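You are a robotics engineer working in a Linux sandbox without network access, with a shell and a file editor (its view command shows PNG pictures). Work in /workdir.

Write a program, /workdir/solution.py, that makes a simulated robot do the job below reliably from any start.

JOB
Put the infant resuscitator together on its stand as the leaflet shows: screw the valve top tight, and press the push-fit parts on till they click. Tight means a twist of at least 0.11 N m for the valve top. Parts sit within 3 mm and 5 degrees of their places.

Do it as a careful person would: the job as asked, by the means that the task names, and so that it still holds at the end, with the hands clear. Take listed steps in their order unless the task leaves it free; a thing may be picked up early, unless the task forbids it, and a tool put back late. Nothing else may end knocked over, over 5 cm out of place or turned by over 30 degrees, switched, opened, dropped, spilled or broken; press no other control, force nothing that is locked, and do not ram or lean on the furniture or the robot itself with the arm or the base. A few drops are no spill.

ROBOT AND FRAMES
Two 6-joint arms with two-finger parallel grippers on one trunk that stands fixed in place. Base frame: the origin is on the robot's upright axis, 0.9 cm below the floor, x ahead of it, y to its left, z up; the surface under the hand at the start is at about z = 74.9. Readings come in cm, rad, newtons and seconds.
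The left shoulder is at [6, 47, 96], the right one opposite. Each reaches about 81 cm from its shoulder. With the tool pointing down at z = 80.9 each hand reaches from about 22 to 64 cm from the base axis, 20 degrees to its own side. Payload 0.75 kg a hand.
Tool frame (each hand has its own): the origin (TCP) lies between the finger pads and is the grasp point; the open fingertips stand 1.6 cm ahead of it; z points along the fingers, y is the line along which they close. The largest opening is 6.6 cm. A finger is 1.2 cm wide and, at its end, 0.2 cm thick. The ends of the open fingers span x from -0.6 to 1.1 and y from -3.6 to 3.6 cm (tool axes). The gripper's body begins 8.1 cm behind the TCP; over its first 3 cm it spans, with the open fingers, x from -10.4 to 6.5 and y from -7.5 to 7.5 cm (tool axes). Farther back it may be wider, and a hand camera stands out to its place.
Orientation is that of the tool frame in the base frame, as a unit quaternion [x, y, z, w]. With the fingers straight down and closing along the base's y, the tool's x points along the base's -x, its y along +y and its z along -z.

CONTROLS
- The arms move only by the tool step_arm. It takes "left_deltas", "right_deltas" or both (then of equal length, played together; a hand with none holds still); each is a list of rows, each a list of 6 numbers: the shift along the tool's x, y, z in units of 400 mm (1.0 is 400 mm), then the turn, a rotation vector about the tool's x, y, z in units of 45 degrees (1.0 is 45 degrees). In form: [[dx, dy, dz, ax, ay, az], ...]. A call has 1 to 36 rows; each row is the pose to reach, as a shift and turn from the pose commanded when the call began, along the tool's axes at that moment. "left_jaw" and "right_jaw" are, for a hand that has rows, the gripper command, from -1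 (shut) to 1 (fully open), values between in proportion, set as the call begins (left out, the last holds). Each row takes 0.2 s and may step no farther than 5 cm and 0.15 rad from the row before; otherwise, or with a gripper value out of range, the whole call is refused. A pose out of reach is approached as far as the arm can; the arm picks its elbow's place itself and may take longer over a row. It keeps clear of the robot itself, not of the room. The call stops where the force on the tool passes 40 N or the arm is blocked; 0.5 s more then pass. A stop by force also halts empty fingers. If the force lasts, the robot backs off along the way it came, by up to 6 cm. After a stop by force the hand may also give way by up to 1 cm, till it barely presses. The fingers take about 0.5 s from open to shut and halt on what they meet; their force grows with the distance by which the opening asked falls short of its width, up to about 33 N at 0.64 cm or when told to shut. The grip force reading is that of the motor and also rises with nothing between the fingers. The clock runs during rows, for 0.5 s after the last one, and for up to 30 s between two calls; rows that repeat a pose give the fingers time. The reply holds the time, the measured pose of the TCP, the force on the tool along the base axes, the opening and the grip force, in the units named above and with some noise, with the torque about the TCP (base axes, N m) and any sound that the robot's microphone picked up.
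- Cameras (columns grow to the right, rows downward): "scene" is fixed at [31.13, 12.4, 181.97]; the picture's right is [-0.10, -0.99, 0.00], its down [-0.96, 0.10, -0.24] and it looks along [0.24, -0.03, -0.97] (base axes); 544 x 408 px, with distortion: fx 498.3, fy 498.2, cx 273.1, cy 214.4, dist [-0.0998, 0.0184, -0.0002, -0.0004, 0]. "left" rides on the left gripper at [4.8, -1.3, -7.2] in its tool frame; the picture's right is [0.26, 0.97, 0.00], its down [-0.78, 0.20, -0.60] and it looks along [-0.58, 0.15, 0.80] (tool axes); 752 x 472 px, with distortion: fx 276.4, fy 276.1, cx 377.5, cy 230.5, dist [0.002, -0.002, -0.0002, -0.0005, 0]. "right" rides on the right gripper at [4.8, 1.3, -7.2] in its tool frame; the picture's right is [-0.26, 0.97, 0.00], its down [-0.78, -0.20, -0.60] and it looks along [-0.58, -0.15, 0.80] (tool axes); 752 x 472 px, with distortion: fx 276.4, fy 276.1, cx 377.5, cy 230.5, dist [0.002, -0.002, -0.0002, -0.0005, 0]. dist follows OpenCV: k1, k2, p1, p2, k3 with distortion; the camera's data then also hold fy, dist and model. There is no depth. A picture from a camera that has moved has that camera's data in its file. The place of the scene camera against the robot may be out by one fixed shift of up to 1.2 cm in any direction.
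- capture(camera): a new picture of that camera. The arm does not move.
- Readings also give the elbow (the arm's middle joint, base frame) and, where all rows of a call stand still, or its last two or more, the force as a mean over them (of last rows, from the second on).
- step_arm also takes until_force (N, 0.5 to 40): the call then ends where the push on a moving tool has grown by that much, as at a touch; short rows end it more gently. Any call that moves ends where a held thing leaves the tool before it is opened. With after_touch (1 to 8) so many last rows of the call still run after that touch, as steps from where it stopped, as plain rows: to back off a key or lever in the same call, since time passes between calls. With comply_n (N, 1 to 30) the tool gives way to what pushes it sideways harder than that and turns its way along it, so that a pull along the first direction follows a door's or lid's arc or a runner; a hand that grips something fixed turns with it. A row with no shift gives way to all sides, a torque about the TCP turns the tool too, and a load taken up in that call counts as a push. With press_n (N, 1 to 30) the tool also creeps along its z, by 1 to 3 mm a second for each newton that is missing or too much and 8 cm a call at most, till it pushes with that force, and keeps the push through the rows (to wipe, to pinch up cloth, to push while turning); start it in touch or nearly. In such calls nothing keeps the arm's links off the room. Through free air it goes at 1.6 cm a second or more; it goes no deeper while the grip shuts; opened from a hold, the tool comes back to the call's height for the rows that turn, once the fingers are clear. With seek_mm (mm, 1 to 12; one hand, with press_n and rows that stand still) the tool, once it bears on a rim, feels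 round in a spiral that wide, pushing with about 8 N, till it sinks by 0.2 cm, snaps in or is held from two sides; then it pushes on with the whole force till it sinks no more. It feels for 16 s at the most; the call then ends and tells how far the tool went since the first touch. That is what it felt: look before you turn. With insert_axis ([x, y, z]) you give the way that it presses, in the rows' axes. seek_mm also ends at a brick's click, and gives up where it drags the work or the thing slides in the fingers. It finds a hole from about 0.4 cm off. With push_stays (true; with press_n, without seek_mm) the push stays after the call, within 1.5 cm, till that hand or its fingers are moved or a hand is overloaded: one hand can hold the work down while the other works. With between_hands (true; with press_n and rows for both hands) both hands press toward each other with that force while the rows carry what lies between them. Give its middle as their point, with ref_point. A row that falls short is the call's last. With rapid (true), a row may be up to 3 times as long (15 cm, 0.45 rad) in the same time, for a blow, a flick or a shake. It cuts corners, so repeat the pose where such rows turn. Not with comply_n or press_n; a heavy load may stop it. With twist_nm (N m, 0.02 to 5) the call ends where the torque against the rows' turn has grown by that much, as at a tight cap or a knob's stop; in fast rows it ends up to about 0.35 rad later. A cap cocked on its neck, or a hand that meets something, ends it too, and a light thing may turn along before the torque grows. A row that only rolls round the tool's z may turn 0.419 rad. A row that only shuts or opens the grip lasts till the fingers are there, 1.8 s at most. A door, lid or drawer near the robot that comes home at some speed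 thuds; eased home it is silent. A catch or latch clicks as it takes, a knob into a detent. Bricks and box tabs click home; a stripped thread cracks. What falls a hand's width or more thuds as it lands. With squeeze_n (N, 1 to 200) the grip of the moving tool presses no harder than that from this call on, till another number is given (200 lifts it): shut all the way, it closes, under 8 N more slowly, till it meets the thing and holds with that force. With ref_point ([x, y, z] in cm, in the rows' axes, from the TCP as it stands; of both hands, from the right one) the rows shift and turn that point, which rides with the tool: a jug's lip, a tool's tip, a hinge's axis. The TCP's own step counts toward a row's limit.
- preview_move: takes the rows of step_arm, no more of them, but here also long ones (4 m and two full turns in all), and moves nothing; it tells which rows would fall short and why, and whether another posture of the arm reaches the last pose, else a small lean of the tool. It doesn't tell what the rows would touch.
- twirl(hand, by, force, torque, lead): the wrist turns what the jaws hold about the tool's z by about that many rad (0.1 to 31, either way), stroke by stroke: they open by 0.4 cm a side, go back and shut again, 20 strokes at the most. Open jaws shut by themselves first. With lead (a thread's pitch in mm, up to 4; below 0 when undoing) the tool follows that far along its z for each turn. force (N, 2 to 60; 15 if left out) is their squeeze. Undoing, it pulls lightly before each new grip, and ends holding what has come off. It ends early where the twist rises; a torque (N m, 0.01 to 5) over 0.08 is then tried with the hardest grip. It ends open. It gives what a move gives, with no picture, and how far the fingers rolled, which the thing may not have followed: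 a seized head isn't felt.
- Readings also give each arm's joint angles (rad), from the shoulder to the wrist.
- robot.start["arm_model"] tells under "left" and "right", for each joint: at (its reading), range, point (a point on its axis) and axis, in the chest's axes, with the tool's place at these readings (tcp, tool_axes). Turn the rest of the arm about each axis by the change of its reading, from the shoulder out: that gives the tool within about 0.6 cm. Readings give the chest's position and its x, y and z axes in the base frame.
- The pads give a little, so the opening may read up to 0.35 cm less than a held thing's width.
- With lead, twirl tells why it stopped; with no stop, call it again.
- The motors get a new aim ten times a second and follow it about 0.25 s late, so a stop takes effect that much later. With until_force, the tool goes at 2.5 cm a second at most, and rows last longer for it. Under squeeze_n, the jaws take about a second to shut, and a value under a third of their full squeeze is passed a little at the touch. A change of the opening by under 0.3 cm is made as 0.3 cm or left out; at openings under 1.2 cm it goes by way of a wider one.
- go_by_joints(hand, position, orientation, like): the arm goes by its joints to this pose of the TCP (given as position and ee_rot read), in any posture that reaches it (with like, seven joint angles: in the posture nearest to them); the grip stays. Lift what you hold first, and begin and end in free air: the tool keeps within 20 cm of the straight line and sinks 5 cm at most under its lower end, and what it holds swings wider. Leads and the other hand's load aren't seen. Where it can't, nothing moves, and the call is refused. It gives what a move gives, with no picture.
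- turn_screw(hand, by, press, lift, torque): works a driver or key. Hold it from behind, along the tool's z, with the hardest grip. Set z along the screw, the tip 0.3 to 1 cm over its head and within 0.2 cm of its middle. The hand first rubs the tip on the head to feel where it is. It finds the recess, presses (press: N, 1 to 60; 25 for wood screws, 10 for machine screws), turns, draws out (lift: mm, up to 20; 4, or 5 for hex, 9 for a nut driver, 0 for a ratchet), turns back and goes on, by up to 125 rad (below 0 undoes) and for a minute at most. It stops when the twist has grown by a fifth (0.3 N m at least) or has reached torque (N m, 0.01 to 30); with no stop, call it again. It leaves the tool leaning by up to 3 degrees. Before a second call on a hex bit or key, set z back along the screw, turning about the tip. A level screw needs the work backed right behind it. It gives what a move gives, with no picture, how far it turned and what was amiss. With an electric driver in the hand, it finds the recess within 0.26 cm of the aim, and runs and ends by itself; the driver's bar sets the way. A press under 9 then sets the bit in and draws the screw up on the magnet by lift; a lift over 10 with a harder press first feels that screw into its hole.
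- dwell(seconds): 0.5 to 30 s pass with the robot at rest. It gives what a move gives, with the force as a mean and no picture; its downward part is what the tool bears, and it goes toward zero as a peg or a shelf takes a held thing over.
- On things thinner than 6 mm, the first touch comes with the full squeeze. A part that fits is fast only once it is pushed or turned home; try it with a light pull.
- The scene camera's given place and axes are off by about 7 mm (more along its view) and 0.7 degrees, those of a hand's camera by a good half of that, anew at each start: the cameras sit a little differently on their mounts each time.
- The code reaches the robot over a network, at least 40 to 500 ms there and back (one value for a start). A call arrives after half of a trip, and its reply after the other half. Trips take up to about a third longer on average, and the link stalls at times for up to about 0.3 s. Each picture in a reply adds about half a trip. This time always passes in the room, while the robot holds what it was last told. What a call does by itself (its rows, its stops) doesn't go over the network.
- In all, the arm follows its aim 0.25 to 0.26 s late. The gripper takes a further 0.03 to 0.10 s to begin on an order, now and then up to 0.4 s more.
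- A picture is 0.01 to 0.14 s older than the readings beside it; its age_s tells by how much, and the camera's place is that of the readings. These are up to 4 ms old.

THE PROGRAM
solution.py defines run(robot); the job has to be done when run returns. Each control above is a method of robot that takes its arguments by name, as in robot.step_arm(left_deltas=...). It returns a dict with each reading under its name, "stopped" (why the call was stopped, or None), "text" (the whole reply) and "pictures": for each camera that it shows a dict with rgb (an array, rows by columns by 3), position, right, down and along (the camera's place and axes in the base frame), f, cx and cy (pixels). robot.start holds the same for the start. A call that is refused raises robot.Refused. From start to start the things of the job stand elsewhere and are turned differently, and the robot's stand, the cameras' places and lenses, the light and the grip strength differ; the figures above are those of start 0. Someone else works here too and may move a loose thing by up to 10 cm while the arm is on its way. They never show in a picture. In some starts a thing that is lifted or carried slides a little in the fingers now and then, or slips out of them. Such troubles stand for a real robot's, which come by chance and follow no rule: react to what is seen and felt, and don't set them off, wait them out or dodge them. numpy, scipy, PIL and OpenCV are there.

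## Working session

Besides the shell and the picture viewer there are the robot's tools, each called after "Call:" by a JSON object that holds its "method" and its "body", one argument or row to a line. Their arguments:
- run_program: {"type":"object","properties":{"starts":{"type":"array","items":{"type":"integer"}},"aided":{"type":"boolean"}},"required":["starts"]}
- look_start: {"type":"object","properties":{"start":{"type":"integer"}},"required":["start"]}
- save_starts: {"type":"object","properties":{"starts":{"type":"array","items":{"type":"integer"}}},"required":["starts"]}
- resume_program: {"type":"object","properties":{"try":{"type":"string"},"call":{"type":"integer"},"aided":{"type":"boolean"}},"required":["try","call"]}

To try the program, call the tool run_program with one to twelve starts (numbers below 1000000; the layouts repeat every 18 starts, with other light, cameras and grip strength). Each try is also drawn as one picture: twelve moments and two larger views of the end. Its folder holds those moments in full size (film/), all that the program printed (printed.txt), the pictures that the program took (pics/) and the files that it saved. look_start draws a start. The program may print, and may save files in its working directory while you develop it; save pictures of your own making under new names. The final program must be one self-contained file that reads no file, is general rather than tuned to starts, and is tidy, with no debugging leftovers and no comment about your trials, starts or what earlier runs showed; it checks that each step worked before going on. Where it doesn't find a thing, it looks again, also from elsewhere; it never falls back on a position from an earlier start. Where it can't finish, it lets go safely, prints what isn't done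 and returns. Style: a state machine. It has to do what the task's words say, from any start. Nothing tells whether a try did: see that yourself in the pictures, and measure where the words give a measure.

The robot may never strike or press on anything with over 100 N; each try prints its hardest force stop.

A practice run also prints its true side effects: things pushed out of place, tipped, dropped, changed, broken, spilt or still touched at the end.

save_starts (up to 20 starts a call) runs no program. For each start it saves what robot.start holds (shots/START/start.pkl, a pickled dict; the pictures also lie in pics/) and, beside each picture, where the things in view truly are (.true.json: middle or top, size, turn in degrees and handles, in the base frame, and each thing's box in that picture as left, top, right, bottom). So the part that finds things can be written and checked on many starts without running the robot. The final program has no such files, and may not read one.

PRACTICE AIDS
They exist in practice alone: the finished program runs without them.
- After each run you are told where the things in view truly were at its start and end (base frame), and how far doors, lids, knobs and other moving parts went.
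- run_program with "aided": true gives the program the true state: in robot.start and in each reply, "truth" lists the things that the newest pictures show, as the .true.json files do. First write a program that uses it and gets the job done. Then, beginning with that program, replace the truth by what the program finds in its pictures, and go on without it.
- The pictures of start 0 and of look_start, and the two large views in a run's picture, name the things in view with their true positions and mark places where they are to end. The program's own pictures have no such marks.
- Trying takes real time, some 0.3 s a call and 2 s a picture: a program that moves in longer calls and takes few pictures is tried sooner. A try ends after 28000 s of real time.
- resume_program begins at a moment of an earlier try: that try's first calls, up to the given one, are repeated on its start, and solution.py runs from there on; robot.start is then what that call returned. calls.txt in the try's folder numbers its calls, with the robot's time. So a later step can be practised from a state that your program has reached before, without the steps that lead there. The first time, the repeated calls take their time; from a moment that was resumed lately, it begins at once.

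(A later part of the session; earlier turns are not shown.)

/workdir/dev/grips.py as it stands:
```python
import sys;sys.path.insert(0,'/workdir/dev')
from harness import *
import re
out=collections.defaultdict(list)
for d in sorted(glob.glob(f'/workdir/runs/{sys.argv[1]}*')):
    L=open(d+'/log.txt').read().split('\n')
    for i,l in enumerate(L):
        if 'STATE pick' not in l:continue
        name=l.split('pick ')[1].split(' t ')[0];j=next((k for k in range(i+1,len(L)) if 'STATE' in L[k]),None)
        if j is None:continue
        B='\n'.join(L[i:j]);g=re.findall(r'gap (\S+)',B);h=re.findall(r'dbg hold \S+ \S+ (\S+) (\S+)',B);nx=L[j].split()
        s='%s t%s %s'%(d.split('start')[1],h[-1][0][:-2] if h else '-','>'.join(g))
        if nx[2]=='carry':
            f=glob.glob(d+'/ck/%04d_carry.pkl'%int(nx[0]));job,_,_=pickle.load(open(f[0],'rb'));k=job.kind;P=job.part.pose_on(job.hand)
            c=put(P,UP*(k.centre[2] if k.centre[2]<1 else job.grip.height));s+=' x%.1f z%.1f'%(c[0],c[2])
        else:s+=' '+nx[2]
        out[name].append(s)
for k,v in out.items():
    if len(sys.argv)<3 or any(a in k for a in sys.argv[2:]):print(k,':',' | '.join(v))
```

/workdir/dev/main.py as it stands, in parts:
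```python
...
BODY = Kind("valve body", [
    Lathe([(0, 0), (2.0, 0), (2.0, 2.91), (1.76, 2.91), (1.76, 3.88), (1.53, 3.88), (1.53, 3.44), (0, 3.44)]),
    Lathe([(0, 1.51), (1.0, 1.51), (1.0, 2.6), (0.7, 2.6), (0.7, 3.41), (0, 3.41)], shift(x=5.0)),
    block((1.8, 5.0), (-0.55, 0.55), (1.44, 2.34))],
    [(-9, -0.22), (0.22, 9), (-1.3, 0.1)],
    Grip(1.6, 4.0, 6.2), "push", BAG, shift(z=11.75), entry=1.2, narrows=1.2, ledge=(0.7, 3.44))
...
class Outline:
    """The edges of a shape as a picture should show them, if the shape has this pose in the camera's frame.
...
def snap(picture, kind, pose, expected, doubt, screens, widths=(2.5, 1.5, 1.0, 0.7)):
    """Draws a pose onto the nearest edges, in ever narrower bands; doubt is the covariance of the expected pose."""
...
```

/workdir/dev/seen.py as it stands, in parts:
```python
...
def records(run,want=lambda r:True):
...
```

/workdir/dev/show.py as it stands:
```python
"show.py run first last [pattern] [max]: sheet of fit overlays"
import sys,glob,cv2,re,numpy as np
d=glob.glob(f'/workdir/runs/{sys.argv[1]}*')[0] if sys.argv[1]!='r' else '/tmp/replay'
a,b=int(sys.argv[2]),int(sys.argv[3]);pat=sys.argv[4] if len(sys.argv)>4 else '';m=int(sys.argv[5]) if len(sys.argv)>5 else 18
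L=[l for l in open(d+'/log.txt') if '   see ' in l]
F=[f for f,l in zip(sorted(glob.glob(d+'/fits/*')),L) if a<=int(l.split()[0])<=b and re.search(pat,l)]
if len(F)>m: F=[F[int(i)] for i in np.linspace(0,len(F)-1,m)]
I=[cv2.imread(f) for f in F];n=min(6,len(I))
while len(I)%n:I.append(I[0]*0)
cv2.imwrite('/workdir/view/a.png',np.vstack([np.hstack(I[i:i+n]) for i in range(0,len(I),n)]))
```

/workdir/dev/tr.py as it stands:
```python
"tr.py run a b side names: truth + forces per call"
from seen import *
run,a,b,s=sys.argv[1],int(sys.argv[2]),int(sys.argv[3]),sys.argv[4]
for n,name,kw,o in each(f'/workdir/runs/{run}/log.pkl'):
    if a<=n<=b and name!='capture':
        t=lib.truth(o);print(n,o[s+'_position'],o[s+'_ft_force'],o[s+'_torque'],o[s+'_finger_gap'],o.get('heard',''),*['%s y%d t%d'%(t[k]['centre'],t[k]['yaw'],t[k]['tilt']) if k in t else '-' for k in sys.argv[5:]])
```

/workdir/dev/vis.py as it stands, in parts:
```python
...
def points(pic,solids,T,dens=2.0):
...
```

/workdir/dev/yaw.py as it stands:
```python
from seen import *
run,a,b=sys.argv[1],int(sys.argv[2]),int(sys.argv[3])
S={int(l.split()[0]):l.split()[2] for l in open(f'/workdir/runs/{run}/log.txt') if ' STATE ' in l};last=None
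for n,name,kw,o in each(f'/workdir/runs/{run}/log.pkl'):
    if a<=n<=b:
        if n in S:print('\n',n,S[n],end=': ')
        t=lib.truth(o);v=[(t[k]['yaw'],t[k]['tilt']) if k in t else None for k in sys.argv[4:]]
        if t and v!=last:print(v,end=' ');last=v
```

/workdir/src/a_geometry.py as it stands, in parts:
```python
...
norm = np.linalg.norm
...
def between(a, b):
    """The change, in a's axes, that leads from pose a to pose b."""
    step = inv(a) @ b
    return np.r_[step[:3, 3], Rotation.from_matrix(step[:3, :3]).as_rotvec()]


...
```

```bash
cd /workdir; awk '/STATE approach pressure limiter/{f=1} f' runs/032_start66/log.txt | grep -v "see .* \(valve\|exhaust\|face\|membrane\|stand\|bag\|intake\|lip\|tray\)" | cut -c1-175 | head -120
```

```text
948 STATE approach pressure limiter t 1900 cpu 220
951    see right pressure limiter q 0.67 sh 1.00 d 18 moved [ 0.04 -0.09 -0.03] err [ 0.33  0.41 -0.06] tilt 89.7/90
951    dbg knob 0.3 -0.12
951 STATE pick pressure limiter t 1915 cpu 220
951    dbg hold right 1.5 90.0 0.0 [ 0.42  0.71  1.54  0.01  0.89 -2.11]
953    see right pressure limiter q 0.72 sh 1.00 d 14 moved [-0.1  -0.03  0.02] err [ 0.23  0.39 -0.03] tilt 89.7/90
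954    line right miss [ 0.07 -0.14  0.17] q [ 0.42  0.66  1.54 -0.    0.94 -2.11] dq [-1.1 -3.4 -0.2 -5.8  3.4  0.4] lean 0
955    see right pressure limiter q 0.73 sh 1.00 d 11 moved [-0.02 -0.01  0.02] err [ 0.21  0.38 -0.01] tilt 89.7/90
958    line right miss [-0.   -0.08  0.02] q [ 0.42  0.7   1.55  0.01  0.89 -2.11] dq [-2.6 -2.2  3.5  2.8 -2.6 -3.9] lean 0
960    jaw right (0, 6) gap 2.01 force 8.1
961    jaw right (0, 200.0) gap 1.98 force 31.3
962    line right miss [ 0.19 -0.03  0.38] q [ 0.42  0.59  1.54  0.01  1.   -2.11] dq [-0.8 -7.3 -1.4 -3.8  0.2 -0.5] lean 1
963    see right pressure limiter q 0.74 sh 0.81 d 9 moved [-0.01  0.01  0.03] err [ 0.3   0.37 -0.1 ] tilt 90.9/90
963 STATE carry pressure limiter t 1939 cpu 222
966 STATE align pressure limiter t 1958 cpu 222
967    see right pressure limiter q 0.63 sh 0.81 d 9 moved [-0.   -0.01 -0.  ] err [0.13 0.11 0.18] tilt 0.8/1
970    see right pressure limiter q 0.64 sh 0.82 d 9 moved [ 0. -0. -0.] err [0.19 0.08 0.07] tilt 0.9/1
970    dbg knob 0.0 0.0
971    line right miss [ 0.13 -0.05 -0.23] q [ 1.13  0.6   1.82  0.21 -0.88 -0.14] dq [ 0.7  2.9 -1.6 12.1  4.  -7.3] lean 91
973    see right pressure limiter q 0.63 sh 0.69 d 9 moved [ 0. -0. -0.] err [0.23 0.05 0.07] tilt 0.3/1
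973 STATE insert pressure limiter t 1965 cpu 224
975    line right miss [ 0.13 -0.04  0.01] q [ 1.13  0.61  1.82  0.19 -0.89 -0.13] dq [-2.9  0.3 -0.8 -3.   0.8  1.7] lean 91
975    dbg lower 0 [ 0.03 -0.13  1.01] 1.98 5.0
980    line right miss [ 0.19 -0.1   0.25] q [ 1.13  0.62  1.82  0.19 -0.9  -0.13] dq [-1.6 -2.2 -0.3  6.  -5.2 -2.8] lean 91
980    dbg lower 1 [ 0.03 -0.21  0.95] 1.98 5.9
981    line right miss [ 0.16 -0.01  0.5 ] q [ 1.13  0.62  1.81  0.19 -0.91 -0.13] dq [-1.6 -4.4 -3.1  2.2 -4.7  2.1] lean 91
981    dbg lower 2 [ 0.1  -0.13  1.03] 1.98 8.1
982    line right miss [ 0.28 -0.07  0.51] q [ 1.12  0.62  1.81  0.19 -0.91 -0.13] dq [-4.6 -4.1 -3.  -1.2 -5.9 -0.3] lean 91
982    dbg lower 3 [ 0.12 -0.27  0.99] 1.98 9.0
983    see right pressure limiter q 0.63 sh 0.60 d 9 moved [-0.   -0.01 -0.02] err [0.2  0.12 0.04] tilt 0.5/2
985    see right pressure limiter q 0.62 sh 0.61 d 9 moved [ 0. -0.  0.] err [0.18 0.12 0.02] tilt 0.5/2
985    dbg seen [-0.02 -0.15  0.92] 0.41
986    line right miss [ 0.03  0.03 -0.07] q [ 1.12  0.6   1.81  0.19 -0.88 -0.13] dq [-0.7 -1.  -1.4 -0.3  9.1  3.3] lean 92
986 STATE align pressure limiter t 1984 cpu 226
987    see right pressure limiter q 0.61 sh 0.81 d 9 moved [-0.   -0.    0.01] err [ 0.21  0.05 -0.01] tilt 0.5/2
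990    see right pressure limiter q 0.59 sh 0.80 d 9 moved [ 0.  0. -0.] err [0.24 0.04 0.01] tilt 0.5/2
990    dbg knob 0.0 0.0
993    line right miss [ 0.15 -0.06 -0.09] q [ 1.3   0.64  1.74  0.76 -1.   -0.5 ] dq [-2.7  3.8 -1.  -2.5 -4.1  4.2] lean 92
994    see left pressure limiter q 0.68 sh 0.26 d 18 moved [-0.18  0.04  0.02] err [0.12 0.01 0.15] tilt 0.7/2
995    see right pressure limiter q 0.57 sh 0.79 d 9 moved [0.01 0.   0.  ] err [ 0.22 -0.11  0.08] tilt 0.7/2
995 STATE insert pressure limiter t 2005 cpu 228
998    line right miss [ 0.03 -0.13 -0.25] q [ 1.3   0.64  1.74  0.78 -0.99 -0.51] dq [ 2.4  1.7 -0.3 17.1  0.6 -7.1] lean 91
998    dbg lower 0 [-0.07 -0.12  0.86] 1.98 4.3
1002    line right miss [ 0.06 -0.06  0.1 ] q [ 1.3   0.65  1.74  0.76 -1.   -0.5 ] dq [-0.7 -3.4  0.7  3.7  2.6 -9.4] lean 91
1002    dbg lower 0 [ 0.01 -0.09  0.66] 1.98 5.0
1005    line right miss [ 0.12 -0.15 -0.16] q [ 1.3   0.66  1.74  0.77 -1.01 -0.51] dq [ -0.6   1.6   0.6   8.2  -1.5 -13. ] lean 91
1005    dbg lower 0 [-0.01 -0.2   0.2 ] 1.98 4.1
1006    see right pressure limiter q 0.62 sh 0.47 d 9 moved [0.04 0.03 0.01] err [ 0.24 -0.05  0.08] tilt 0.9/2
1007    see left pressure limiter q 0.70 sh 0.21 d 18 moved [-0.12 -0.05 -0.06] err [ 0.13 -0.09  0.03] tilt 1.2/2
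1008    see right pressure limiter q 0.56 sh 0.56 d 9 moved [ 0.01  0.   -0.  ] err [ 0.14 -0.09  0.01] tilt 1.1/2
1008    dbg seen [-0.44  0.04  0.14] 1.05
1010    line right miss [ 0.23 -0.05  0.13] q [ 1.26  0.66  1.76  0.62 -0.99 -0.41] dq [ -0.6   1.2  -6.4  12.3  -1.9 -16.7] lean 92
1010    dbg lower 0 [ 0.14 -0.2   0.02] 1.98 -1.2
1011    see right pressure limiter q 0.68 sh 0.27 d 9 moved [0.03 0.02 0.02] err [ 0.13 -0.06  0.02] tilt 1.4/3
1012    see left pressure limiter q 0.77 sh 0.15 d 18 moved [-0.03  0.    0.07] err [ 0.1  -0.06  0.09] tilt 1.7/3
1013    see right pressure limiter q 0.65 sh 0.27 d 9 moved [ 0.01  0.01 -0.  ] err [ 0.13 -0.07  0.04] tilt 1.7/3
1013    dbg seen [ 0.14 -0.12  0.07] 1.75
1013 STATE push pressure limiter t 2033 cpu 230
1020    dbg press 17.16 [ 1.4  -1.03 -0.75] [1.9, -1.7, 20.6]
1020 STATE release pressure limiter t 2044 cpu 230
1022   !! ['heard: thud, thud']
1022    jaw right (3.4,) gap 3.37 force 0.0
1023    line right miss [ 0.1  -0.07  0.12] q [ 1.27  0.52  1.9   0.69 -0.97 -0.46] dq [ 1.1 -2.  -2.7 12.7 -0.  -7. ] lean 90
1023 STATE check pressure limiter t 2051 cpu 230
1024    see left pressure limiter q 0.00 sh 0.16 d 18 moved [0. 0. 0.] err [31.34 18.55 78.7 ] tilt 0.4/90
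1025    see right pressure limiter q 0.00 sh 0.62 d 11 moved [0. 0. 0.] err [31.33 18.55 78.71] tilt 0.5/90
1028    see right pressure limiter q 0.00 sh 0.92 d 17 moved [0. 0. 0.] err [31.33 18.55 78.71] tilt 0.5/90
1029    dbg CHECK pressure limiter False False [-0. -0.  0.] 0.0 -0.0 pressure limiter [3.2, -10.4, 15.0] yaw -16 tilt 90
1029 PRINT check: the pressure limiter did not stay on
1029 STATE recover pressure limiter t 2061 cpu 232
1032    jaw left (6.6,) gap 6.44 force 0.0
1033    line left miss [-0.03 -0.02 -0.04] q [-0.79 -0.1   1.95 -0.15  1.01  0.47] dq [ 0.6  3.5 -3.3 -2.9  5.5  5.7] lean 18
1041 STATE approach pressure limiter t 2112 cpu 232
1041 STATE search pressure limiter t 2112 cpu 232
1064    found tray [ 55.   -18.    73.45] tilt 0
1064    found tray [40.5  38.5  73.48] tilt 0
1064    found tray [ 54.5  -44.5   73.44] tilt 0
1064    found leaflet [85.45 -2.93 81.9 ] tilt 0 true [83.9, -3.0, 86.4] 0
1064    dbg guess pressure limiter 0.17 [29.79 -3.66 74.07] 89.76
1064    dbg guess pressure limiter 0.17 [29.79 -3.66 74.07] 89.76
1064    found leaflet [85.45 -2.93 81.9 ] tilt 0 true [83.9, -3.0, 86.4] 0
1064 STATE check pressure limiter t 2158 cpu 258
1069    see right pressure limiter q 0.00 sh 0.87 d 17 moved [0. 0. 0.] err [31.34 18.55 78.69] tilt 0.6/90
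1070    dbg CHECK pressure limiter False False [ 0. -0.  0.] 0.0 -0.0 pressure limiter [3.2, -10.4, 15.0] yaw -16 tilt 90
1070 PRINT check: the pressure limiter did not stay on
1070 STATE recover pressure limiter t 2194 cpu 259
1077 STATE approach pressure limiter t 2221 cpu 259
1077 STATE search pressure limiter t 2221 cpu 259
1100    found tray [ 55.5  -18.    73.46] tilt 0
1100    found tray [40.5  38.5  73.48] tilt 0
1100    found leaflet [85.84 -2.89 81.91] tilt 0 true [83.9, -3.0, 86.4] 0
1100    dbg guess pressure limiter 0.15 [19.79 33.69 74.45] 0.0
1100    dbg guess pressure limiter 0.15 [19.79 33.69 74.45] 0.0
1100    found leaflet [85.84 -2.89 81.91] tilt 0 true [83.9, -3.0, 86.4] 0
1100 STATE check pressure limiter t 2268 cpu 278
1105    see right pressure limiter q 0.00 sh 0.95 d 16 moved [0. 0. 0.] err [31.4  18.63 78.7 ] tilt 0.6/90
1106    dbg CHECK pressure limiter False False [ 0. -0.  0.] 0.0 -0.0 pressure limiter [3.2, -10.4, 15.0] yaw -16 tilt 90
1106 PRINT check: the pressure limiter did not stay on
1106 STATE recover pressure limiter t 2298 cpu 279
1113 STATE approach pressure limiter t 2325 cpu 280
1113 STATE search pressure limiter t 2325 cpu 280
1136    found tray [ 55.5  -18.    73.46] tilt 0
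1136    found tray [40.5  38.5  73.48] tilt 0
1136    found tray [ 54.5  -44.5   73.44] tilt 0
1136    found leaflet [85.45 -2.93 81.91] tilt 0 true [83.9, -3.0, 86.4] 0
1136    dbg guess pressure limiter 0.24 [21.04 31.04 74.07] 89.76
1136    dbg guess pressure limiter 0.24 [21.04 31.04 74.07] 89.76
1136    found leaflet [85.45 -2.93 81.91] tilt 0 true [83.9, -3.0, 86.4] 0
1136 STATE check pressure limiter t 2372 cpu 302
1141    see right pressure limiter q 0.00 sh 1.00 d 19 moved [0. 0. 0.] err [31.37 18.63 78.69] tilt 0.6/90
1142    dbg CHECK pressure limiter False False [ 0. -0.  0.] 0.0 -0.0 pressure limiter [3.2, -10.4, 15.0] yaw -16 tilt 90
1142 PRINT check: the pressure limiter did not stay on
1142 STATE recover pressure limiter t 2404 cpu 303
1142 END cpu 303
```

View /workdir/runs/032_start66/film.png

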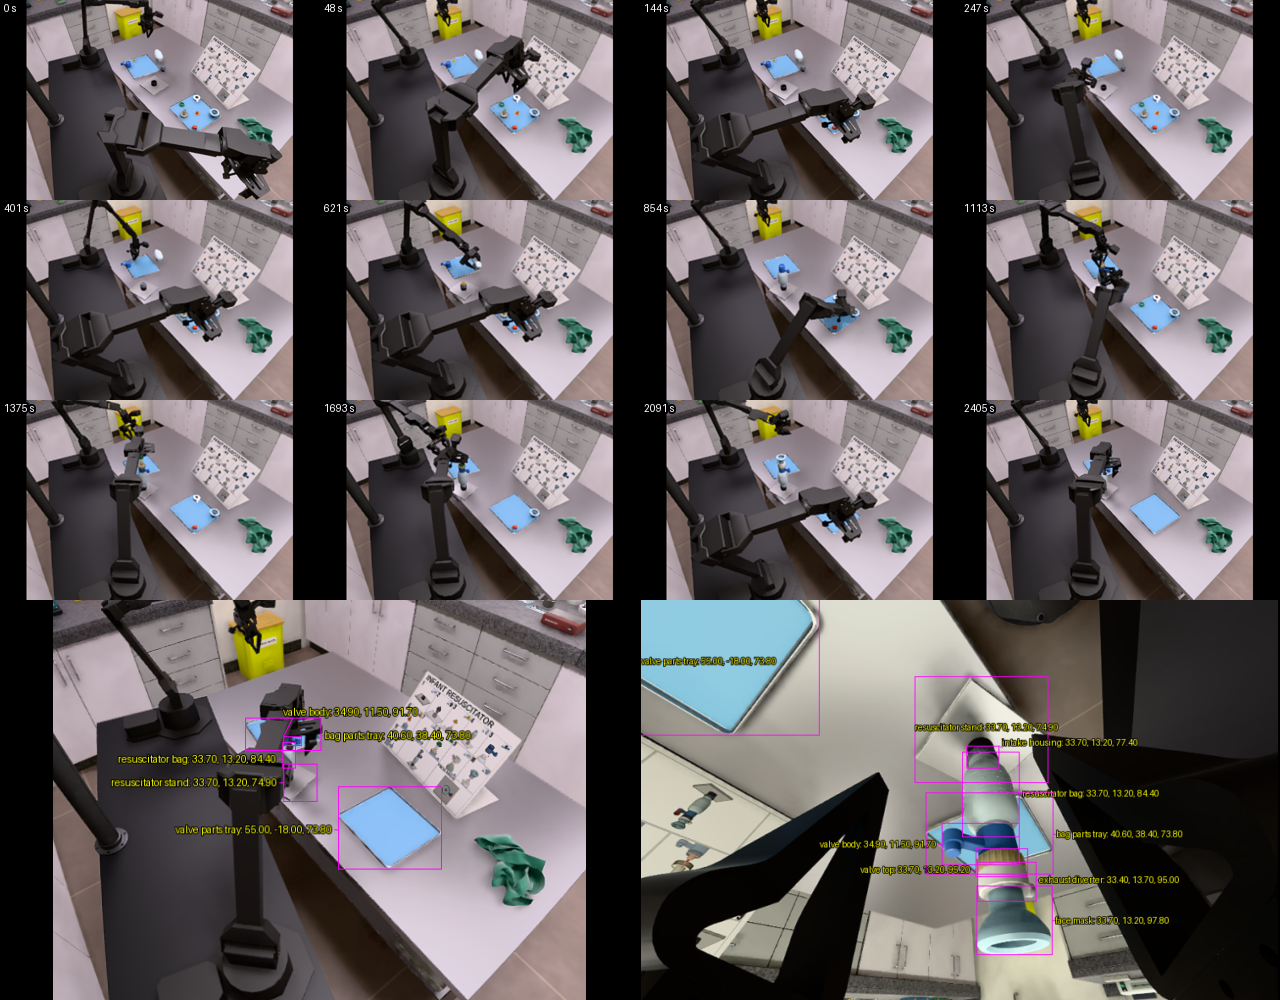

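```bash
cd /workdir; awk '$1>=966 && $1<=1013' runs/032_start66/log.txt | grep "see .* valve body" | cut -c1-150; cd dev; python yaw.py 032_start66 960 1023 "valve body"; echo; python tr.py 032_start66 972 1021 right "valve body" "pressure limiter" | cut -c1-200 | awk 'NR%3==1';  python show.py 032_start66 966 1014 "valve body|limiter" 24
```

```text
968    see left valve body q 0.00 sh 0.17 d 16 moved [0. 0. 0.] err [-0.04 -0.11  0.  ] tilt 0.4/0
988    see left valve body q 0.75 sh 0.11 d 16 moved [ 0.01 -0.02 -0.01] err [-0.68 -0.36  0.01] tilt 0.3/0
[(-62.0, 0)] 
 963 carry: 
 966 align: 
 973 insert: [(-62.0, 1)] 
 986 align: [(-62.0, 0)] 
 995 insert: [(-61.0, 0)] [(-60.0, 0)] [(-59.0, 0)] 
 1013 push: [(-59.0, 2)] [(-59.0, 3)] [(-58.0, 3)] [(-57.0, 4)] [(-57.0, 5)] 
 1020 release: [(-56.0, 6)] [(-55.0, 5)] [(-54.0, 0)] 
 1023 check: 
974 [35.84, 7.34, 94.21] [-2.7, -2.1, 0.8] [0.32, -0.1, -0.12] 1.98  [34.6, 11.4, 91.7] y-62 t0 [35.4, 8.4, 94.7] y-112 t1
977 [35.97, 7.27, 94.08] [-0.1, 0.5, 0.8] [0.19, -0.02, -0.13] 1.98  [34.6, 11.4, 91.7] y-62 t0 [35.5, 8.3, 94.6] y-112 t2
980 [36.05, 7.18, 94.06] [-0.7, -3.6, 5.9] [-0.27, 0.09, 0.09] 1.98  [34.7, 11.4, 91.7] y-62 t0 [35.6, 8.2, 94.6] y-113 t2
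986 [36.14, 7.26, 94.92] [4.0, 7.5, -9.1] [0.26, -0.21, 0.02] 1.98  [34.6, 11.4, 91.7] y-62 t0 [35.7, 8.3, 95.5] y-112 t2
993 [33.95, 7.5, 94.54] [-1.6, -10.4, 4.4] [-0.07, 0.03, 0.18] 1.98  [34.6, 11.4, 91.7] y-62 t0 [34.0, 8.0, 95.0] y-130 t2
998 [33.94, 7.53, 94.02] [-3.4, -11.4, 4.3] [0.16, -0.23, -0.03] 1.98  [34.6, 11.4, 91.7] y-62 t0 [34.0, 8.0, 94.5] y-130 t1
1001 [33.94, 7.65, 94.06] [-2.0, -4.2, 1.6] [0.17, -0.09, -0.19] 1.98  [34.6, 11.4, 91.7] y-62 t0 [34.0, 8.2, 94.5] y-129 t2
1004 [33.88, 7.64, 93.78] [-1.8, -6.2, 1.0] [0.15, -0.23, -0.13] 1.98  [34.6, 11.4, 91.7] y-62 t0 [33.9, 8.1, 94.2] y-130 t2
1010 [34.7, 7.54, 93.15] [3.1, 7.6, -1.2] [0.22, -0.19, -0.23] 1.98  [34.8, 11.4, 91.7] y-60 t0 [34.7, 8.2, 93.7] y-125 t3
1016 [35.27, 7.18, 93.11] [2.6, 4.6, 6.9] [0.33, -0.46, -0.11] 1.98  [35.3, 11.1, 91.7] y-59 t3 [35.2, 7.8, 93.6] y-125 t2
1019 [35.73, 6.78, 92.59] [1.9, -0.2, 17.1] [0.3, -0.56, -0.05] 1.98  [35.9, 10.8, 91.6] y-57 t5 [35.6, 7.3, 93.1] y-125 t19
```

View /workdir/view/a.png

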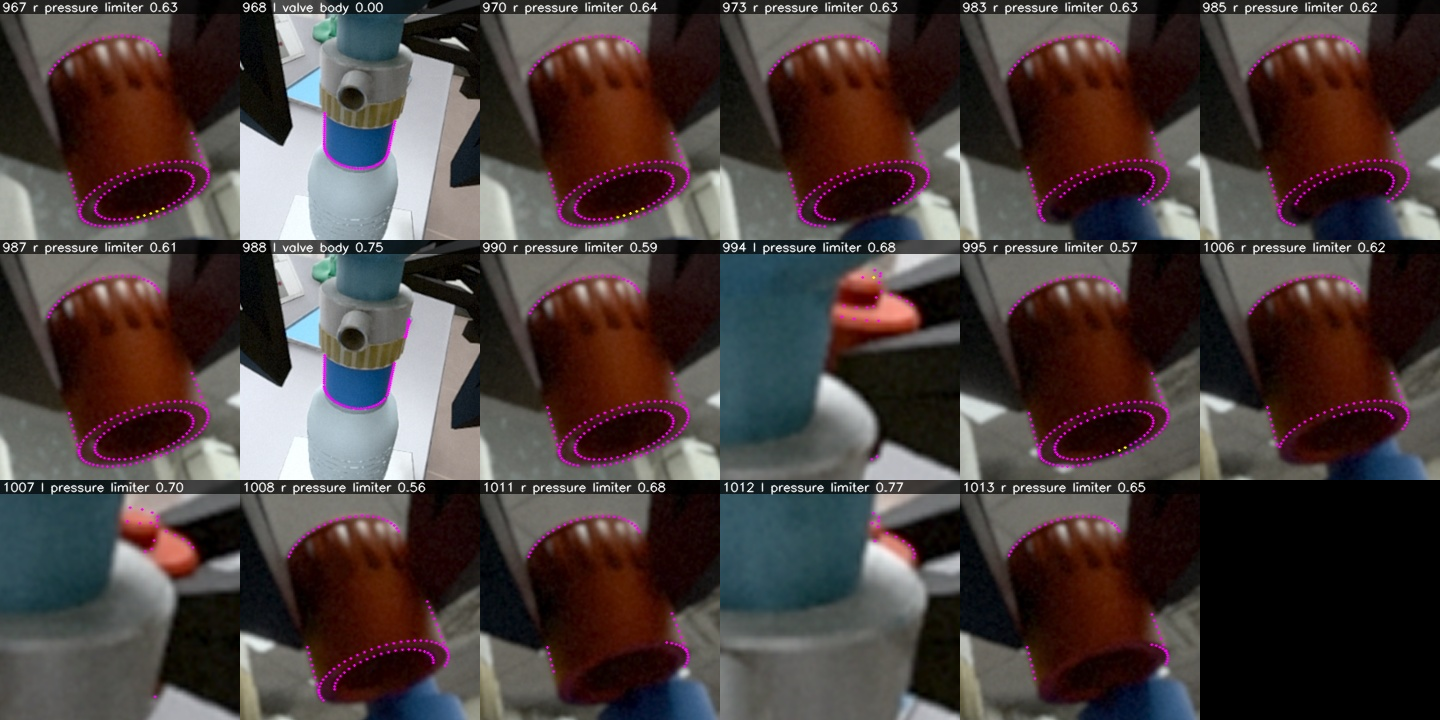

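```bash
cd /workdir/dev; cat > q8.py <<'EOF'
from seen import *
for pic,r in records('032_start66',lambda r:r['kind']=='valve body' and r['n'] in(968,988)):
    for sp in(2.,3.,4.):
        o=Outline(pic,BODY,r['exp'],r['scr'],sp);print(sp,o.share,len(o.points),collections.Counter(map(tuple,np.c_[norm(o.points[:,:2],axis=1),o.points[:,2]].round(1).tolist())).most_common(3))
    f=snap(pic,BODY,r['exp'],r['exp'],r['doubt'],r['scr']);print(f.quality,f.share,between(r['exp'],f.pose),np.sqrt(np.diag(r['doubt'])))
EOF
python q8.py; sed -n '/^class Lathe/,/^class Hull/p' ../src/a_geometry.py | sed -n '/def edges/,/def [a-z]*(self, [pe]/p' | head -40; cd ..; for f in runs/03[02]_*/log.txt; do awk '/STATE/{s=$3" "$4" "$5} /dbg press/{print s, $0}' $f; done | grep "^push" | sed 's/[][,]/ /g' | awk '{k=$2; i=0; for(j=1;j<=NF;j++) if($j=="press") i=j; d=sqrt($(i+2)^2+$(i+3)^2); a[k]=a[k] sprintf(" %.2f/%.1f",d,$(i+4))} END{for(k in a) print k,a[k]}'
```

```text
2.0 0.16891891891891891 100 [((2.0, 0.0), 54), ((2.0, 0.1), 2), ((2.0, 0.2), 2)]
3.0 0.16751269035532995 66 [((2.0, 0.0), 36), ((2.0, 0.1), 2), ((2.0, 0.2), 2)]
4.0 0.16610169491525423 49 [((2.0, 0.0), 26), ((2.0, 0.1), 2), ((2.0, 0.3), 2)]
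0.8484544597841353 0.07876712328767123 [ 0.16  0.01 -0.09 -0.    0.01 -0.01] [0.05 0.04 0.06 0.   0.   0.1 ]
2.0 0.16863406408094436 100 [((2.0, 0.0), 54), ((2.0, 0.1), 2), ((2.0, 0.2), 2)]
3.0 0.16751269035532995 66 [((2.0, 0.0), 36), ((2.0, 0.1), 2), ((2.0, 0.2), 2)]
4.0 0.1694915254237288 50 [((2.0, 0.0), 26), ((2.0, 0.1), 2), ((2.0, 0.3), 2)]
0.8212869638117234 0.11774744027303755 [ 0.1   0.01 -0.08 -0.    0.   -0.01] [0.05 0.04 0.04 0.   0.   0.1 ]
    def edges(self, eye, step):
        """Points on the edges that face the eye, their directions, and which are on the silhouette."""
        x, y, height = put(self.back, eye)
        away, bearing = max(np.hypot(x, y), 1e-6), np.arctan2(y, x)
        found = []
        for a, b, before, after in zip(self.a, self.b, np.roll(self.normals, 1, 0), self.normals):
            r, z = a
            if r > 0:
                count = int(np.clip(2 * np.pi * r / step, 8, 120))
                t = bearing + (np.arange(count) + 0.5) * 2 * np.pi / count
                out = away * np.cos(t - bearing) - r
                first, second = (n[0] * out + n[1] * (height - z) > 0 for n in (before, after))
                rim = (first != second) & (before[0] * after[1] > before[1] * after[0])
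                keep = rim | (first & second & (before @ after < 0.85))
                c, s = np.cos(t[keep]), np.sin(t[keep])
                found.append(np.stack([r * c, r * s, z + 0 * c, -s, c, 0 * c, rim[keep]], 1))
            if abs(after[0]) > 1e-3 and r + b[0] > 0 and norm(b - a) > step / 2:
                grazing = (r - after[1] * (height - z) / after[0]) / away
                if abs(grazing) < 1:
                    line = strew(a, b, step)
                    for t in bearing + np.arccos(grazing) * np.array([1, -1]):
                        plane = np.array([[np.cos(t), np.sin(t), 0], [0, 0, 1]])
                        found.append(np.hstack([line @ plane, np.tile([*unit(b - a) @ plane, 1], (len(line), 1))]))
        found = np.vstack(found)
        return put(self.place, found[:, :3]), found[:, 3:6] @ self.place[:3, :3].T, found[:, 6] > 0

    def hides(self, points, eye):
bag  0.06/0.1 0.12/0.1 0.14/0.1 0.02/0.0 0.10/0.0 0.14/0.2 0.10/0.1 0.13/0.1 0.14/0.0 0.12/0.1 0.16/0.1 0.10/0.2 0.10/0.1 0.10/0.1 0.09/0.0 0.13/0.0 0.06/0.1 0.06/0.0 0.12/0.0 0.18/0.1 0.04/0.1 0.09/0.1 0.09/0.0 0.08/0.1
pressure  0.24/-0.1 0.89/-0.2 0.16/-0.1 0.22/-0.1 0.21/0.0 0.49/-0.1 0.62/-0.0 0.27/-0.1 0.43/0.0 1.74/-0.8 0.25/-0.1 0.40/-0.1 0.20/-0.1 0.18/-0.1 0.28/-0.0 0.65/-0.1 0.32/0.0 0.11/-0.0 0.15/0.1 0.07/-0.1
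exhaust  0.08/0.0 0.21/0.1 0.04/0.1 0.09/-0.0 0.05/0.0 0.03/-0.0 0.01/-0.1 0.21/0.1 0.02/-0.0 0.01/-0.0 0.10/-0.0 0.04/0.1 0.04/0.1 0.15/-0.0 0.10/-0.0 0.09/-0.0 0.05/0.0 0.05/-0.0 0.03/-0.0 0.08/-0.0 0.36/0.1 0.01/0.1
valve  0.10/-0.0 0.11/-0.1 0.03/-0.1 0.08/-0.1 0.06/0.1 0.12/0.0 0.08/-0.1 0.04/-0.1 0.11/-0.1 0.04/-0.1 0.25/-0.1 0.11/-0.1 0.16/-0.1 0.15/-0.0 0.09/-0.0 0.20/-0.1 0.02/-0.0 0.05/-0.1 0.08/0.1 0.11/-0.0 0.10/-0.0 0.06/-0.1 0.06/-0.1 0.05/-0.1
face  0.32/0.1 0.07/0.1 0.30/0.2 0.10/0.0 0.21/0.0 0.06/0.0 0.29/0.1 0.02/0.0 0.06/0.1 0.05/0.1 0.09/0.1 0.09/0.1 0.08/0.1 0.15/0.0 0.17/0.1 0.03/0.1 0.06/0.0 0.07/0.0 0.01/0.1 0.05/0.1
```

```bash
cd /workdir; awk '/STATE approach membrane/{f=1} /STATE approach exhaust/{f=0} f' runs/032_start64/log.txt | grep -v "see .* \(valve\|exhaust\|face\|pressure\|stand\|bag\|intake\|lip\|tray\)\|found\|guess\|lower\|line" | cut -c1-175 | head -70; python dev/grips.py 032 "membrane ring" | cut -c1-200
```

```text
553 STATE approach membrane ring t 1121 cpu 107
555    dbg way 0.8 15
558    see right membrane ring q 0.83 sh 1.00 d 19 moved [-0.07  0.17 -0.01] err [-0.08 -0.06 -0.08] tilt 0.0/0
558 STATE pick membrane ring t 1150 cpu 113
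558    dbg hold right 1.39 30.0 0.0 [ 0.08  0.45  2.13  0.64  0.88 -2.45]
561    see right membrane ring q 0.78 sh 1.00 d 14 moved [-0.02  0.04  0.01] err [-0.06 -0.02 -0.06] tilt 0.0/0
563    see right membrane ring q 0.75 sh 1.00 d 12 moved [ 0.01  0.01 -0.  ] err [-0.05 -0.01 -0.06] tilt 0.0/0
565    jaw right (0.45,) gap 0.49 force 0.0
566    jaw right (0, 6) gap 0.3 force 7.5
567    jaw right (0, 200.0) gap 0.26 force 30.7
568   !! ['stopped in row 10 (right hand): the held thing left the tool; the commanded pose is now the measured one']
569 PRINT pick: the right arm was stopped: stopped in row 10 (right hand): the held thing left the tool; the commanded pose is now the measured one
569 STATE recover membrane ring t 1177 cpu 114
572    see right membrane ring q 0.01 sh 0.72 d 11 moved [0. 0. 0.] err [0.07 0.77 3.11] tilt 0.3/0
573    see right membrane ring q 0.01 sh 0.62 d 10 moved [0. 0. 0.] err [0.07 0.77 3.11] tilt 0.3/0
574    see right membrane ring q 0.76 sh 1.00 d 13 moved [-0.14 -0.71 -3.16] err [-0.08  0.05 -0.05] tilt 0.4/0
578 STATE carry membrane ring t 1197 cpu 115
582 STATE align membrane ring t 1219 cpu 115
583    see right membrane ring q 0.01 sh 1.00 d 12 moved [0. 0. 0.] err [ 2.02 39.28 25.32] tilt 0.6/0
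584    see right membrane ring q 0.01 sh 1.00 d 12 moved [0. 0. 0.] err [ 2.02 39.28 25.32] tilt 0.6/0
585    see right membrane ring q 0.01 sh 1.00 d 13 moved [0. 0. 0.] err [ 2.02 39.28 25.32] tilt 0.6/0
585 PRINT align: the membrane ring has left the fingers
585 STATE recover membrane ring t 1219 cpu 116
588    see right membrane ring q 0.01 sh 1.00 d 12 moved [0. 0. 0.] err [ 2.01 39.19 25.33] tilt 0.7/0
589    see right membrane ring q 0.01 sh 1.00 d 12 moved [0. 0. 0.] err [ 2.01 39.19 25.33] tilt 0.7/0
590    see right membrane ring q 0.01 sh 1.00 d 12 moved [0. 0. 0.] err [ 2.01 39.19 25.33] tilt 0.7/0
591    jaw left (6.6,) gap 6.44 force 0.1
599 STATE approach membrane ring t 1264 cpu 117
599 STATE search membrane ring t 1264 cpu 117
622    see right membrane ring q 0.80 sh 1.00 d 42 moved [0.05 0.03 0.  ] err [ 0.02 -0.05 -0.08] tilt 0.0/0
622    see right membrane ring q 0.86 sh 0.37 d 42 moved [0. 0. 0.] err [ 0.02 -0.05 -0.08] tilt 0.0/0
622    see right membrane ring q 0.77 sh 1.00 d 44 moved [ 0.04 -0.02  0.  ] err [ 0.07 -0.07 -0.07] tilt 0.0/0
622    see left membrane ring q 0.82 sh 1.00 d 69 moved [ 0.   -0.01  0.  ] err [ 0.07 -0.08 -0.07] tilt 0.0/0
622    see scene membrane ring q 0.54 sh 1.00 d 157 moved [0. 0. 0.] err [ 0.07 -0.08 -0.07] tilt 0.0/0
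622 STATE approach membrane ring t 1310 cpu 141
624    see right membrane ring q 0.85 sh 1.00 d 18 moved [-0.09  0.07 -0.  ] err [-0.01 -0.02 -0.07] tilt 0.0/0
624 STATE pick membrane ring t 1339 cpu 142
624    dbg hold right -0.46 -30.0 0.0 [ 0.63  0.49  2.06 -0.54  0.97 -0.61]
626    see right membrane ring q 0.89 sh 0.47 d 16 moved [-0.01  0.    0.  ] err [ 0.   -0.02 -0.07] tilt 0.0/0
628    see right membrane ring q 0.79 sh 0.64 d 13 moved [0. 0. 0.] err [ 0.01 -0.02 -0.07] tilt 0.0/0
634    jaw right (0.45,) gap 0.46 force 0.0
635    jaw right (0, 6) gap 0.26 force 7.1
636    jaw right (0, 200.0) gap 0.23 force 31.4
638    see right membrane ring q 0.80 sh 0.43 d 11 moved [-0.   -0.01  0.02] err [ 0.02 -0.04 -0.14] tilt 2.4/2
638 STATE carry membrane ring t 1368 cpu 143
642 STATE align membrane ring t 1388 cpu 143
643    see right membrane ring q 0.80 sh 0.41 d 11 moved [-0.08 -0.03 -0.04] err [ 0.07 -0.14  0.01] tilt 2.4/2
645    see left membrane ring q 0.77 sh 0.74 d 21 moved [-0.06  0.   -0.03] err [ 0.01 -0.13 -0.03] tilt 2.3/2
646    see right membrane ring q 0.81 sh 0.42 d 11 moved [-0.01 -0.01 -0.01] err [-0.06 -0.03  0.01] tilt 2.3/2
648    see left membrane ring q 0.75 sh 0.72 d 21 moved [ 0.01 -0.01 -0.02] err [-0.12  0.04  0.01] tilt 0.9/0
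649    see right membrane ring q 0.81 sh 0.42 d 11 moved [-0.   -0.   -0.01] err [-0.12  0.05  0.  ] tilt 0.7/0
649 STATE insert membrane ring t 1393 cpu 145
660    see right membrane ring q 0.86 sh 0.42 d 11 moved [-0.01 -0.01 -0.02] err [-0.05  0.02 -0.05] tilt 1.7/2
661    see left membrane ring q 0.75 sh 0.69 d 21 moved [ 0.01 -0.01  0.06] err [-0.05  0.01  0.02] tilt 2.0/2
662    see right membrane ring q 0.85 sh 0.41 d 11 moved [-0. -0. -0.] err [-0.07  0.05  0.03] tilt 1.9/2
662    dbg seen [-0.07 -0.01  3.18] 1.22
662 STATE release membrane ring t 1409 cpu 146
664    jaw right (1.8,) gap 1.78 force 0.1
665 STATE check membrane ring t 1416 cpu 146
666    see left membrane ring q 0.79 sh 0.86 d 22 moved [ 0.02 -0.02  0.1 ] err [-0.06  0.02  0.05] tilt 0.6/0
667    see right membrane ring q 0.83 sh 0.46 d 18 moved [ 0.01 -0.03 -0.01] err [-0.02 -0.06  0.01] tilt 0.6/0
667    dbg CHECK membrane ring True False [0.04 0.02 0.09] 0.28 0.0 membrane ring [36.9, 2.7, 96.3] yaw 27 tilt 0
membrane ring : 64 t30 0.49>0.3>0.26 recover | 64 t-30 0.46>0.26>0.23 x-0.2 z1.8 | 66 t40 0.4>0.3>0.26 x0.8 z1.7 | 67 t20 0.43>0.38>0.34 x0.4 z1.7 | 71 t20 0.47>0.35>0.31 x0.4 z1.7 | 72 t35 0.51>0.31>
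```

```bash
cd /workdir; grep -B14 -A12 "PRINT align: the stand" runs/032_start73/log.txt | cut -c1-165; grep -h "MOVED" runs/032_*/log.txt | cut -c1-120; grep -B40 "PRINT calibrate" runs/032_start66/log.txt | grep "stand\|STATE" | cut -c1-150
```

```text
68    see left intake housing q 0.68 sh 1.00 d 17 moved [ 0.01  0.02 -0.  ] err [-0.43  0.18 -0.15] tilt 0.1/0
69    line left miss [ 0.03 -0.2   0.14] q [-0.32  0.59  1.63 -0.05  0.56  0.12] dq [-3.6 -1.6 -1.6  0.9 -0.3  2.9] lean 20
70    see left intake housing q 0.65 sh 1.00 d 14 moved [-0.02 -0.02 -0.02] err [-0.45  0.17 -0.17] tilt 0.2/0
72    line left miss [ 0.05 -0.01 -0.01] q [-0.31  0.64  1.64 -0.05  0.52  0.12] dq [-0.1  1.9 -3.5  1.4  2.6 -1.3] lean 20
73    jaw left (0, 6) gap 4.28 force 8.2
74    jaw left (0, 200.0) gap 4.22 force 31.6
75    line left miss [-0.09  0.02 -0.4 ] q [-0.31  0.55  1.63 -0.05  0.62  0.11] dq [ 0.3  6.6  3.  -2.4 -5.5  4.4] lean 20
76    see left intake housing q 0.71 sh 0.93 d 13 moved [0.04 0.   0.01] err [-0.28  0.15 -0.06] tilt 1.2/0
76 STATE carry intake housing t 237 cpu 76
77    dbg way 0.8 0
79 STATE align intake housing t 262 cpu 78
80   !! MOVED resuscitator stand [34.0, -9.7, 75.9] [33.1, -16.9, 75.9] 0
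80    see left intake housing q 0.74 sh 0.93 d 13 moved [ 0.01 -0.01 -0.02] err [-0.1   0.07 -0.15] tilt 0.1/2
81    see right stand q 0.13 sh 0.88 d 19 moved [0. 0. 0.] err [ 0.85  7.5  -0.2 ] tilt 0.1/0
81 PRINT align: the stand is no longer where it was
81 STATE recover intake housing t 262 cpu 78
84    see left intake housing q 0.75 sh 0.93 d 13 moved [ 0.01 -0.01 -0.01] err [-0.11  0.07 -0.13] tilt 0.2/2
85    jaw right (6.6,) gap 6.6 force 0.0
86    line right miss [ 0.   -0.03 -0.12] q [ 0.62  0.17  2.62 -0.8  -0.78  0.3 ] dq [-0.   1.9 -0.9 -1.4  3.8  2.1] lean 60
90    see right stand q 0.03 sh 0.85 d 30 moved [0. 0. 0.] err [ 0.85  7.5  -0.2 ] tilt 0.1/0
90    see right stand q 0.64 sh 0.73 d 26 moved [-0.61 -7.19 -0.  ] err [ 0.23  0.31 -0.2 ] tilt 0.1/0
91 STATE carry intake housing t 300 cpu 79
91 STATE put_down intake housing t 300 cpu 79
94    line left miss [ 0.1  -0.03  0.11] q [-0.44  0.69  1.51  0.43  0.94 -1.74] dq [ 1.6 -2.7  0.1 -2.8 -3.7  2.2] lean 20
97    jaw left (6.4,) gap 6.44 force 0.1
98    line left miss [-0.06  0.01 -0.22] q [-0.44  0.62  1.5   0.4   1.04 -1.7 ] dq [-0.3  6.7 -4.3 -1.4  5.1 -1.8] lean 20
98 STATE approach intake housing t 323 cpu 80
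69   !! MOVED resuscitator stand [42.9, 1.9, 76.5] [37.0, 2.8, 76.5] 0
81   !! MOVED resuscitator bag [50.7, 24.8, 78.6] [50.6, 26.4, 78.7] 90
33   !! MOVED resuscitator stand [41.7, 14.4, 74.9] [33.7, 13.2, 74.9] 0
726   !! MOVED exhaust diverter [61.8, -9.5, 79.9] [55.5, -42.3, 73.9] 0
71   !! MOVED resuscitator stand [57.3, -2.1, 75.0] [50.3, -6.4, 75.0] 0
92   !! MOVED resuscitator stand [50.3, -6.4, 75.0] [46.0, -9.3, 75.0] 0
105   !! MOVED resuscitator bag [58.4, 34.0, 77.1] [57.2, 33.1, 77.1] 90
73   !! MOVED resuscitator stand [57.4, -11.7, 75.0] [39.6, -3.7, 75.0] 0
370   !! MOVED valve body [56.8, 17.2, 80.7] [54.7, 25.0, 76.0] 0
72   !! MOVED resuscitator stand [56.5, 13.4, 76.7] [40.9, 4.5, 76.7] 0
90   !! MOVED resuscitator bag [37.9, 45.5, 78.8] [39.4, 45.3, 78.8] 90
647   !! MOVED exhaust diverter [58.1, -20.8, 81.3] [50.2, -27.1, 76.5] 0
63   !! MOVED resuscitator stand [40.6, -13.4, 75.9] [34.0, -9.7, 75.9] 0
80   !! MOVED resuscitator stand [34.0, -9.7, 75.9] [33.1, -16.9, 75.9] 0
100   !! MOVED intake housing [34.1, -9.5, 82.3] [53.3, 32.8, 77.1] 0
291   !! MOVED valve body [48.3, 12.7, 81.8] [58.4, 35.4, 76.1] 0
74   !! MOVED resuscitator stand [53.7, -9.6, 76.8] [37.6, -4.0, 76.8] 0
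78   !! MOVED resuscitator stand [52.8, -0.8, 74.8] [38.3, -2.9, 74.8] 0
285   !! MOVED valve body [58.6, 18.0, 79.9] [48.5, 26.2, 75.8] 0
70   !! MOVED resuscitator stand [52.1, 1.8, 75.4] [39.0, -2.5, 75.4] 0
562   !! MOVED exhaust diverter [61.6, -35.0, 75.2] [57.4, -30.5, 75.2] 0
760   !! MOVED pressure limiter [66.1, -29.7, 78.8] [52.5, -26.8, 75.5] 90
69   !! MOVED resuscitator stand [50.6, -10.1, 74.8] [36.1, -5.1, 74.8] 0
69   !! MOVED resuscitator stand [50.8, 3.3, 75.0] [38.2, 2.5, 75.0] 0
82   !! MOVED resuscitator bag [39.0, 35.9, 77.1] [38.1, 34.6, 77.1] 90
816   !! MOVED pressure limiter [65.9, -21.4, 78.8] [51.7, -27.4, 75.0] 90
71   !! MOVED resuscitator stand [50.6, -3.5, 75.6] [39.9, -5.2, 75.6] 0
136   !! MOVED resuscitator bag [47.8, 31.3, 77.7] [48.8, 32.5, 77.7] 90
29 STATE calibrate intake housing t 58 cpu 94
31    see left stand q 0.71 sh 0.98 d 26 moved [0.01 0.03 0.08] err [-0.02 -0.34 -0.04] tilt 0.0/0
33   !! MOVED resuscitator stand [41.7, 14.4, 74.9] [33.7, 13.2, 74.9] 0
33    see left stand q 0.00 sh 0.90 d 23 moved [0. 0. 0.] err [ 7.98  0.87 -0.03] tilt 0.0/0
35    see left stand q 0.00 sh 0.92 d 20 moved [0. 0. 0.] err [ 7.97  0.88 -0.  ] tilt 0.0/0
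36 PRINT calibrate: the stand is no longer where it was
```

```bash
cd /workdir/dev; python tr.py 032_start73 72 82 right "resuscitator stand" | cut -c1-200; python tr.py 032_start73 72 82 left "resuscitator stand" | cut -c1-200; awk '$1>=36 && $1<=66' ../runs/032_start73/log.txt | grep -v "see" | cut -c1-170; grep -c "" /dev/null; for f in ../runs/02[6-9]_*/log.txt ../runs/03[02]_*/log.txt; do grep -H "PRINT.*no longer" $f | head -1; done | cut -c1-140
```

```text
72 [36.13, -46.69, 106.28] [3.7, -0.1, -3.9] [0.12, -0.28, 0.0] 6.6  [34.0, -9.7, 75.9] y178 t0
73 [36.13, -46.69, 106.28] [3.2, 0.5, -4.8] [0.09, -0.3, 0.0] 6.6  [34.0, -9.7, 75.9] y178 t0
74 [36.13, -46.69, 106.28] [3.6, 1.1, -3.6] [0.1, -0.29, 0.02] 6.6  [34.0, -9.7, 75.9] y178 t0
75 [36.13, -46.69, 106.28] [4.0, 0.9, -3.5] [0.11, -0.28, 0.01] 6.6  [34.0, -9.7, 75.9] y178 t0
77 [36.13, -46.7, 106.28] [4.1, 0.1, -4.2] [0.07, -0.29, -0.03] 6.6  [34.0, -9.7, 75.9] y178 t0
78 [41.59, -39.32, 96.82] [-0.3, 0.3, 4.3] [0.0, 0.23, -0.08] 6.6  [34.0, -9.7, 75.9] y178 t0
79 [30.05, -17.49, 82.8] [0.7, 2.1, 4.8] [-0.28, 0.1, -0.15] 6.6  [33.1, -16.9, 75.9] y179 t0
82 [30.05, -17.49, 82.8] [1.9, 1.5, 5.9] [-0.27, 0.14, -0.1] 6.6  [33.1, -16.9, 75.9] y179 t0
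72 [56.01, 29.9, 78.58] [0.0, -1.4, 3.7] [0.15, 0.31, -0.05] 6.6  [34.0, -9.7, 75.9] y178 t0
73 [55.87, 30.0, 78.29] [-3.5, 0.6, 4.4] [-0.05, 0.28, 0.03] 4.28  [34.0, -9.7, 75.9] y178 t0
74 [55.87, 29.99, 78.29] [-3.9, 0.5, 2.8] [-0.13, 0.06, 0.09] 4.22  [34.0, -9.7, 75.9] y178 t0
75 [55.71, 30.07, 82.83] [0.9, -1.2, -8.7] [-0.15, -0.29, 0.05] 4.22  [34.0, -9.7, 75.9] y178 t0
77 [33.73, -9.48, 83.5] [-7.9, 17.3, 0.5] [-0.25, -0.2, 0.0] 4.24  [34.0, -9.7, 75.9] y178 t0
78 [33.73, -9.48, 83.5] [-4.5, 9.7, 2.4] [-0.02, -0.13, 0.01] 4.24  [34.0, -9.7, 75.9] y178 t0
79 [33.73, -9.48, 83.5] [-5.2, 10.4, 2.0] [-0.04, -0.15, 0.01] 4.24  [33.1, -16.9, 75.9] y179 t0
82 [33.72, -9.46, 83.52] [-5.4, 9.0, -1.7] [-0.09, -0.05, 0.0] 4.24  [33.1, -16.9, 75.9] y179 t0
46 STATE choose_spot intake housing t 164 cpu 71
46    dbg [ 40.55 -13.25] [ 34.55 -10.25] 63.96 46.53 26.74 6.72
46 STATE pull_stand intake housing t 164 cpu 71
49    line right miss [ 0.03 -0.04 -0.11] q [ 0.74  0.62  1.57 -0.    0.86  0.04] dq [-0.4  0.9  2.8 -1.7 -5.5  3.4] lean 5
51    line right miss [-0.02 -0.07  0.02] q [ 0.74  0.65  1.59 -0.    0.82  0.03] dq [-0.5 -3.7  6.5 -0.8 -5.6 -1.4] lean 5
52    jaw right (0,) gap 0.77 force 33.2
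60    jaw right (2.6,) gap 2.65 force 0.0
61    line right miss [-0.07 -0.03 -0.33] q [ 0.91  0.52  1.64 -0.03  0.91  0.17] dq [ 1.1 10.2 -5.6 -0.7  5.9  0.4] lean 5
63   !! MOVED resuscitator stand [40.6, -13.4, 75.9] [34.0, -9.7, 75.9] 0
64 STATE choose_spot intake housing t 208 cpu 72
64    dbg [33.95 -9.38] [33.95 -9.38] 62.91 46.87 2.54 2.54
64 STATE approach intake housing t 208 cpu 72
66    dbg guess bag 0.61 [55.6  16.85 77.82] 90.15
66    found bag [55.6  16.85 77.82] tilt 90 true [56.2, 17.0, 78.0] 90
66 STATE pick intake housing t 215 cpu 75
66    dbg hold left 1.03 20.0 0.0 [-0.31  0.64  1.64 -0.05  0.51  0.12]
0
../runs/026_start36/log.txt:876 PRINT square_up: the pressure limiter is no longer where it was
../runs/026_start37/log.txt:709 PRINT pick: the face mask is no longer where it was
../runs/026_start39/log.txt:548 PRINT pick: the membrane ring is no longer where it was
../runs/026_start40/log.txt:523 PRINT pick: the membrane ring is no longer where it was
../runs/026_start41/log.txt:239 PRINT pick: the valve body is no longer where it was
../runs/029_start45/log.txt:81 PRINT pick: the intake housing is no longer where it was
../runs/029_start53/log.txt:83 PRINT pick: the intake housing is no longer where it was
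../runs/029_start58/log.txt:715 PRINT pick: the exhaust diverter is no longer where it was
../runs/030_start56/log.txt:715 PRINT pick: the face mask is no longer where it was
../runs/030_start62/log.txt:38 PRINT calibrate: the stand is no longer where it was
../runs/032_start66/log.txt:36 PRINT calibrate: the stand is no longer where it was
../runs/032_start73/log.txt:81 PRINT align: the stand is no longer where it was
../runs/032_start76/log.txt:562 PRINT pick: the exhaust diverter is no longer where it was
```

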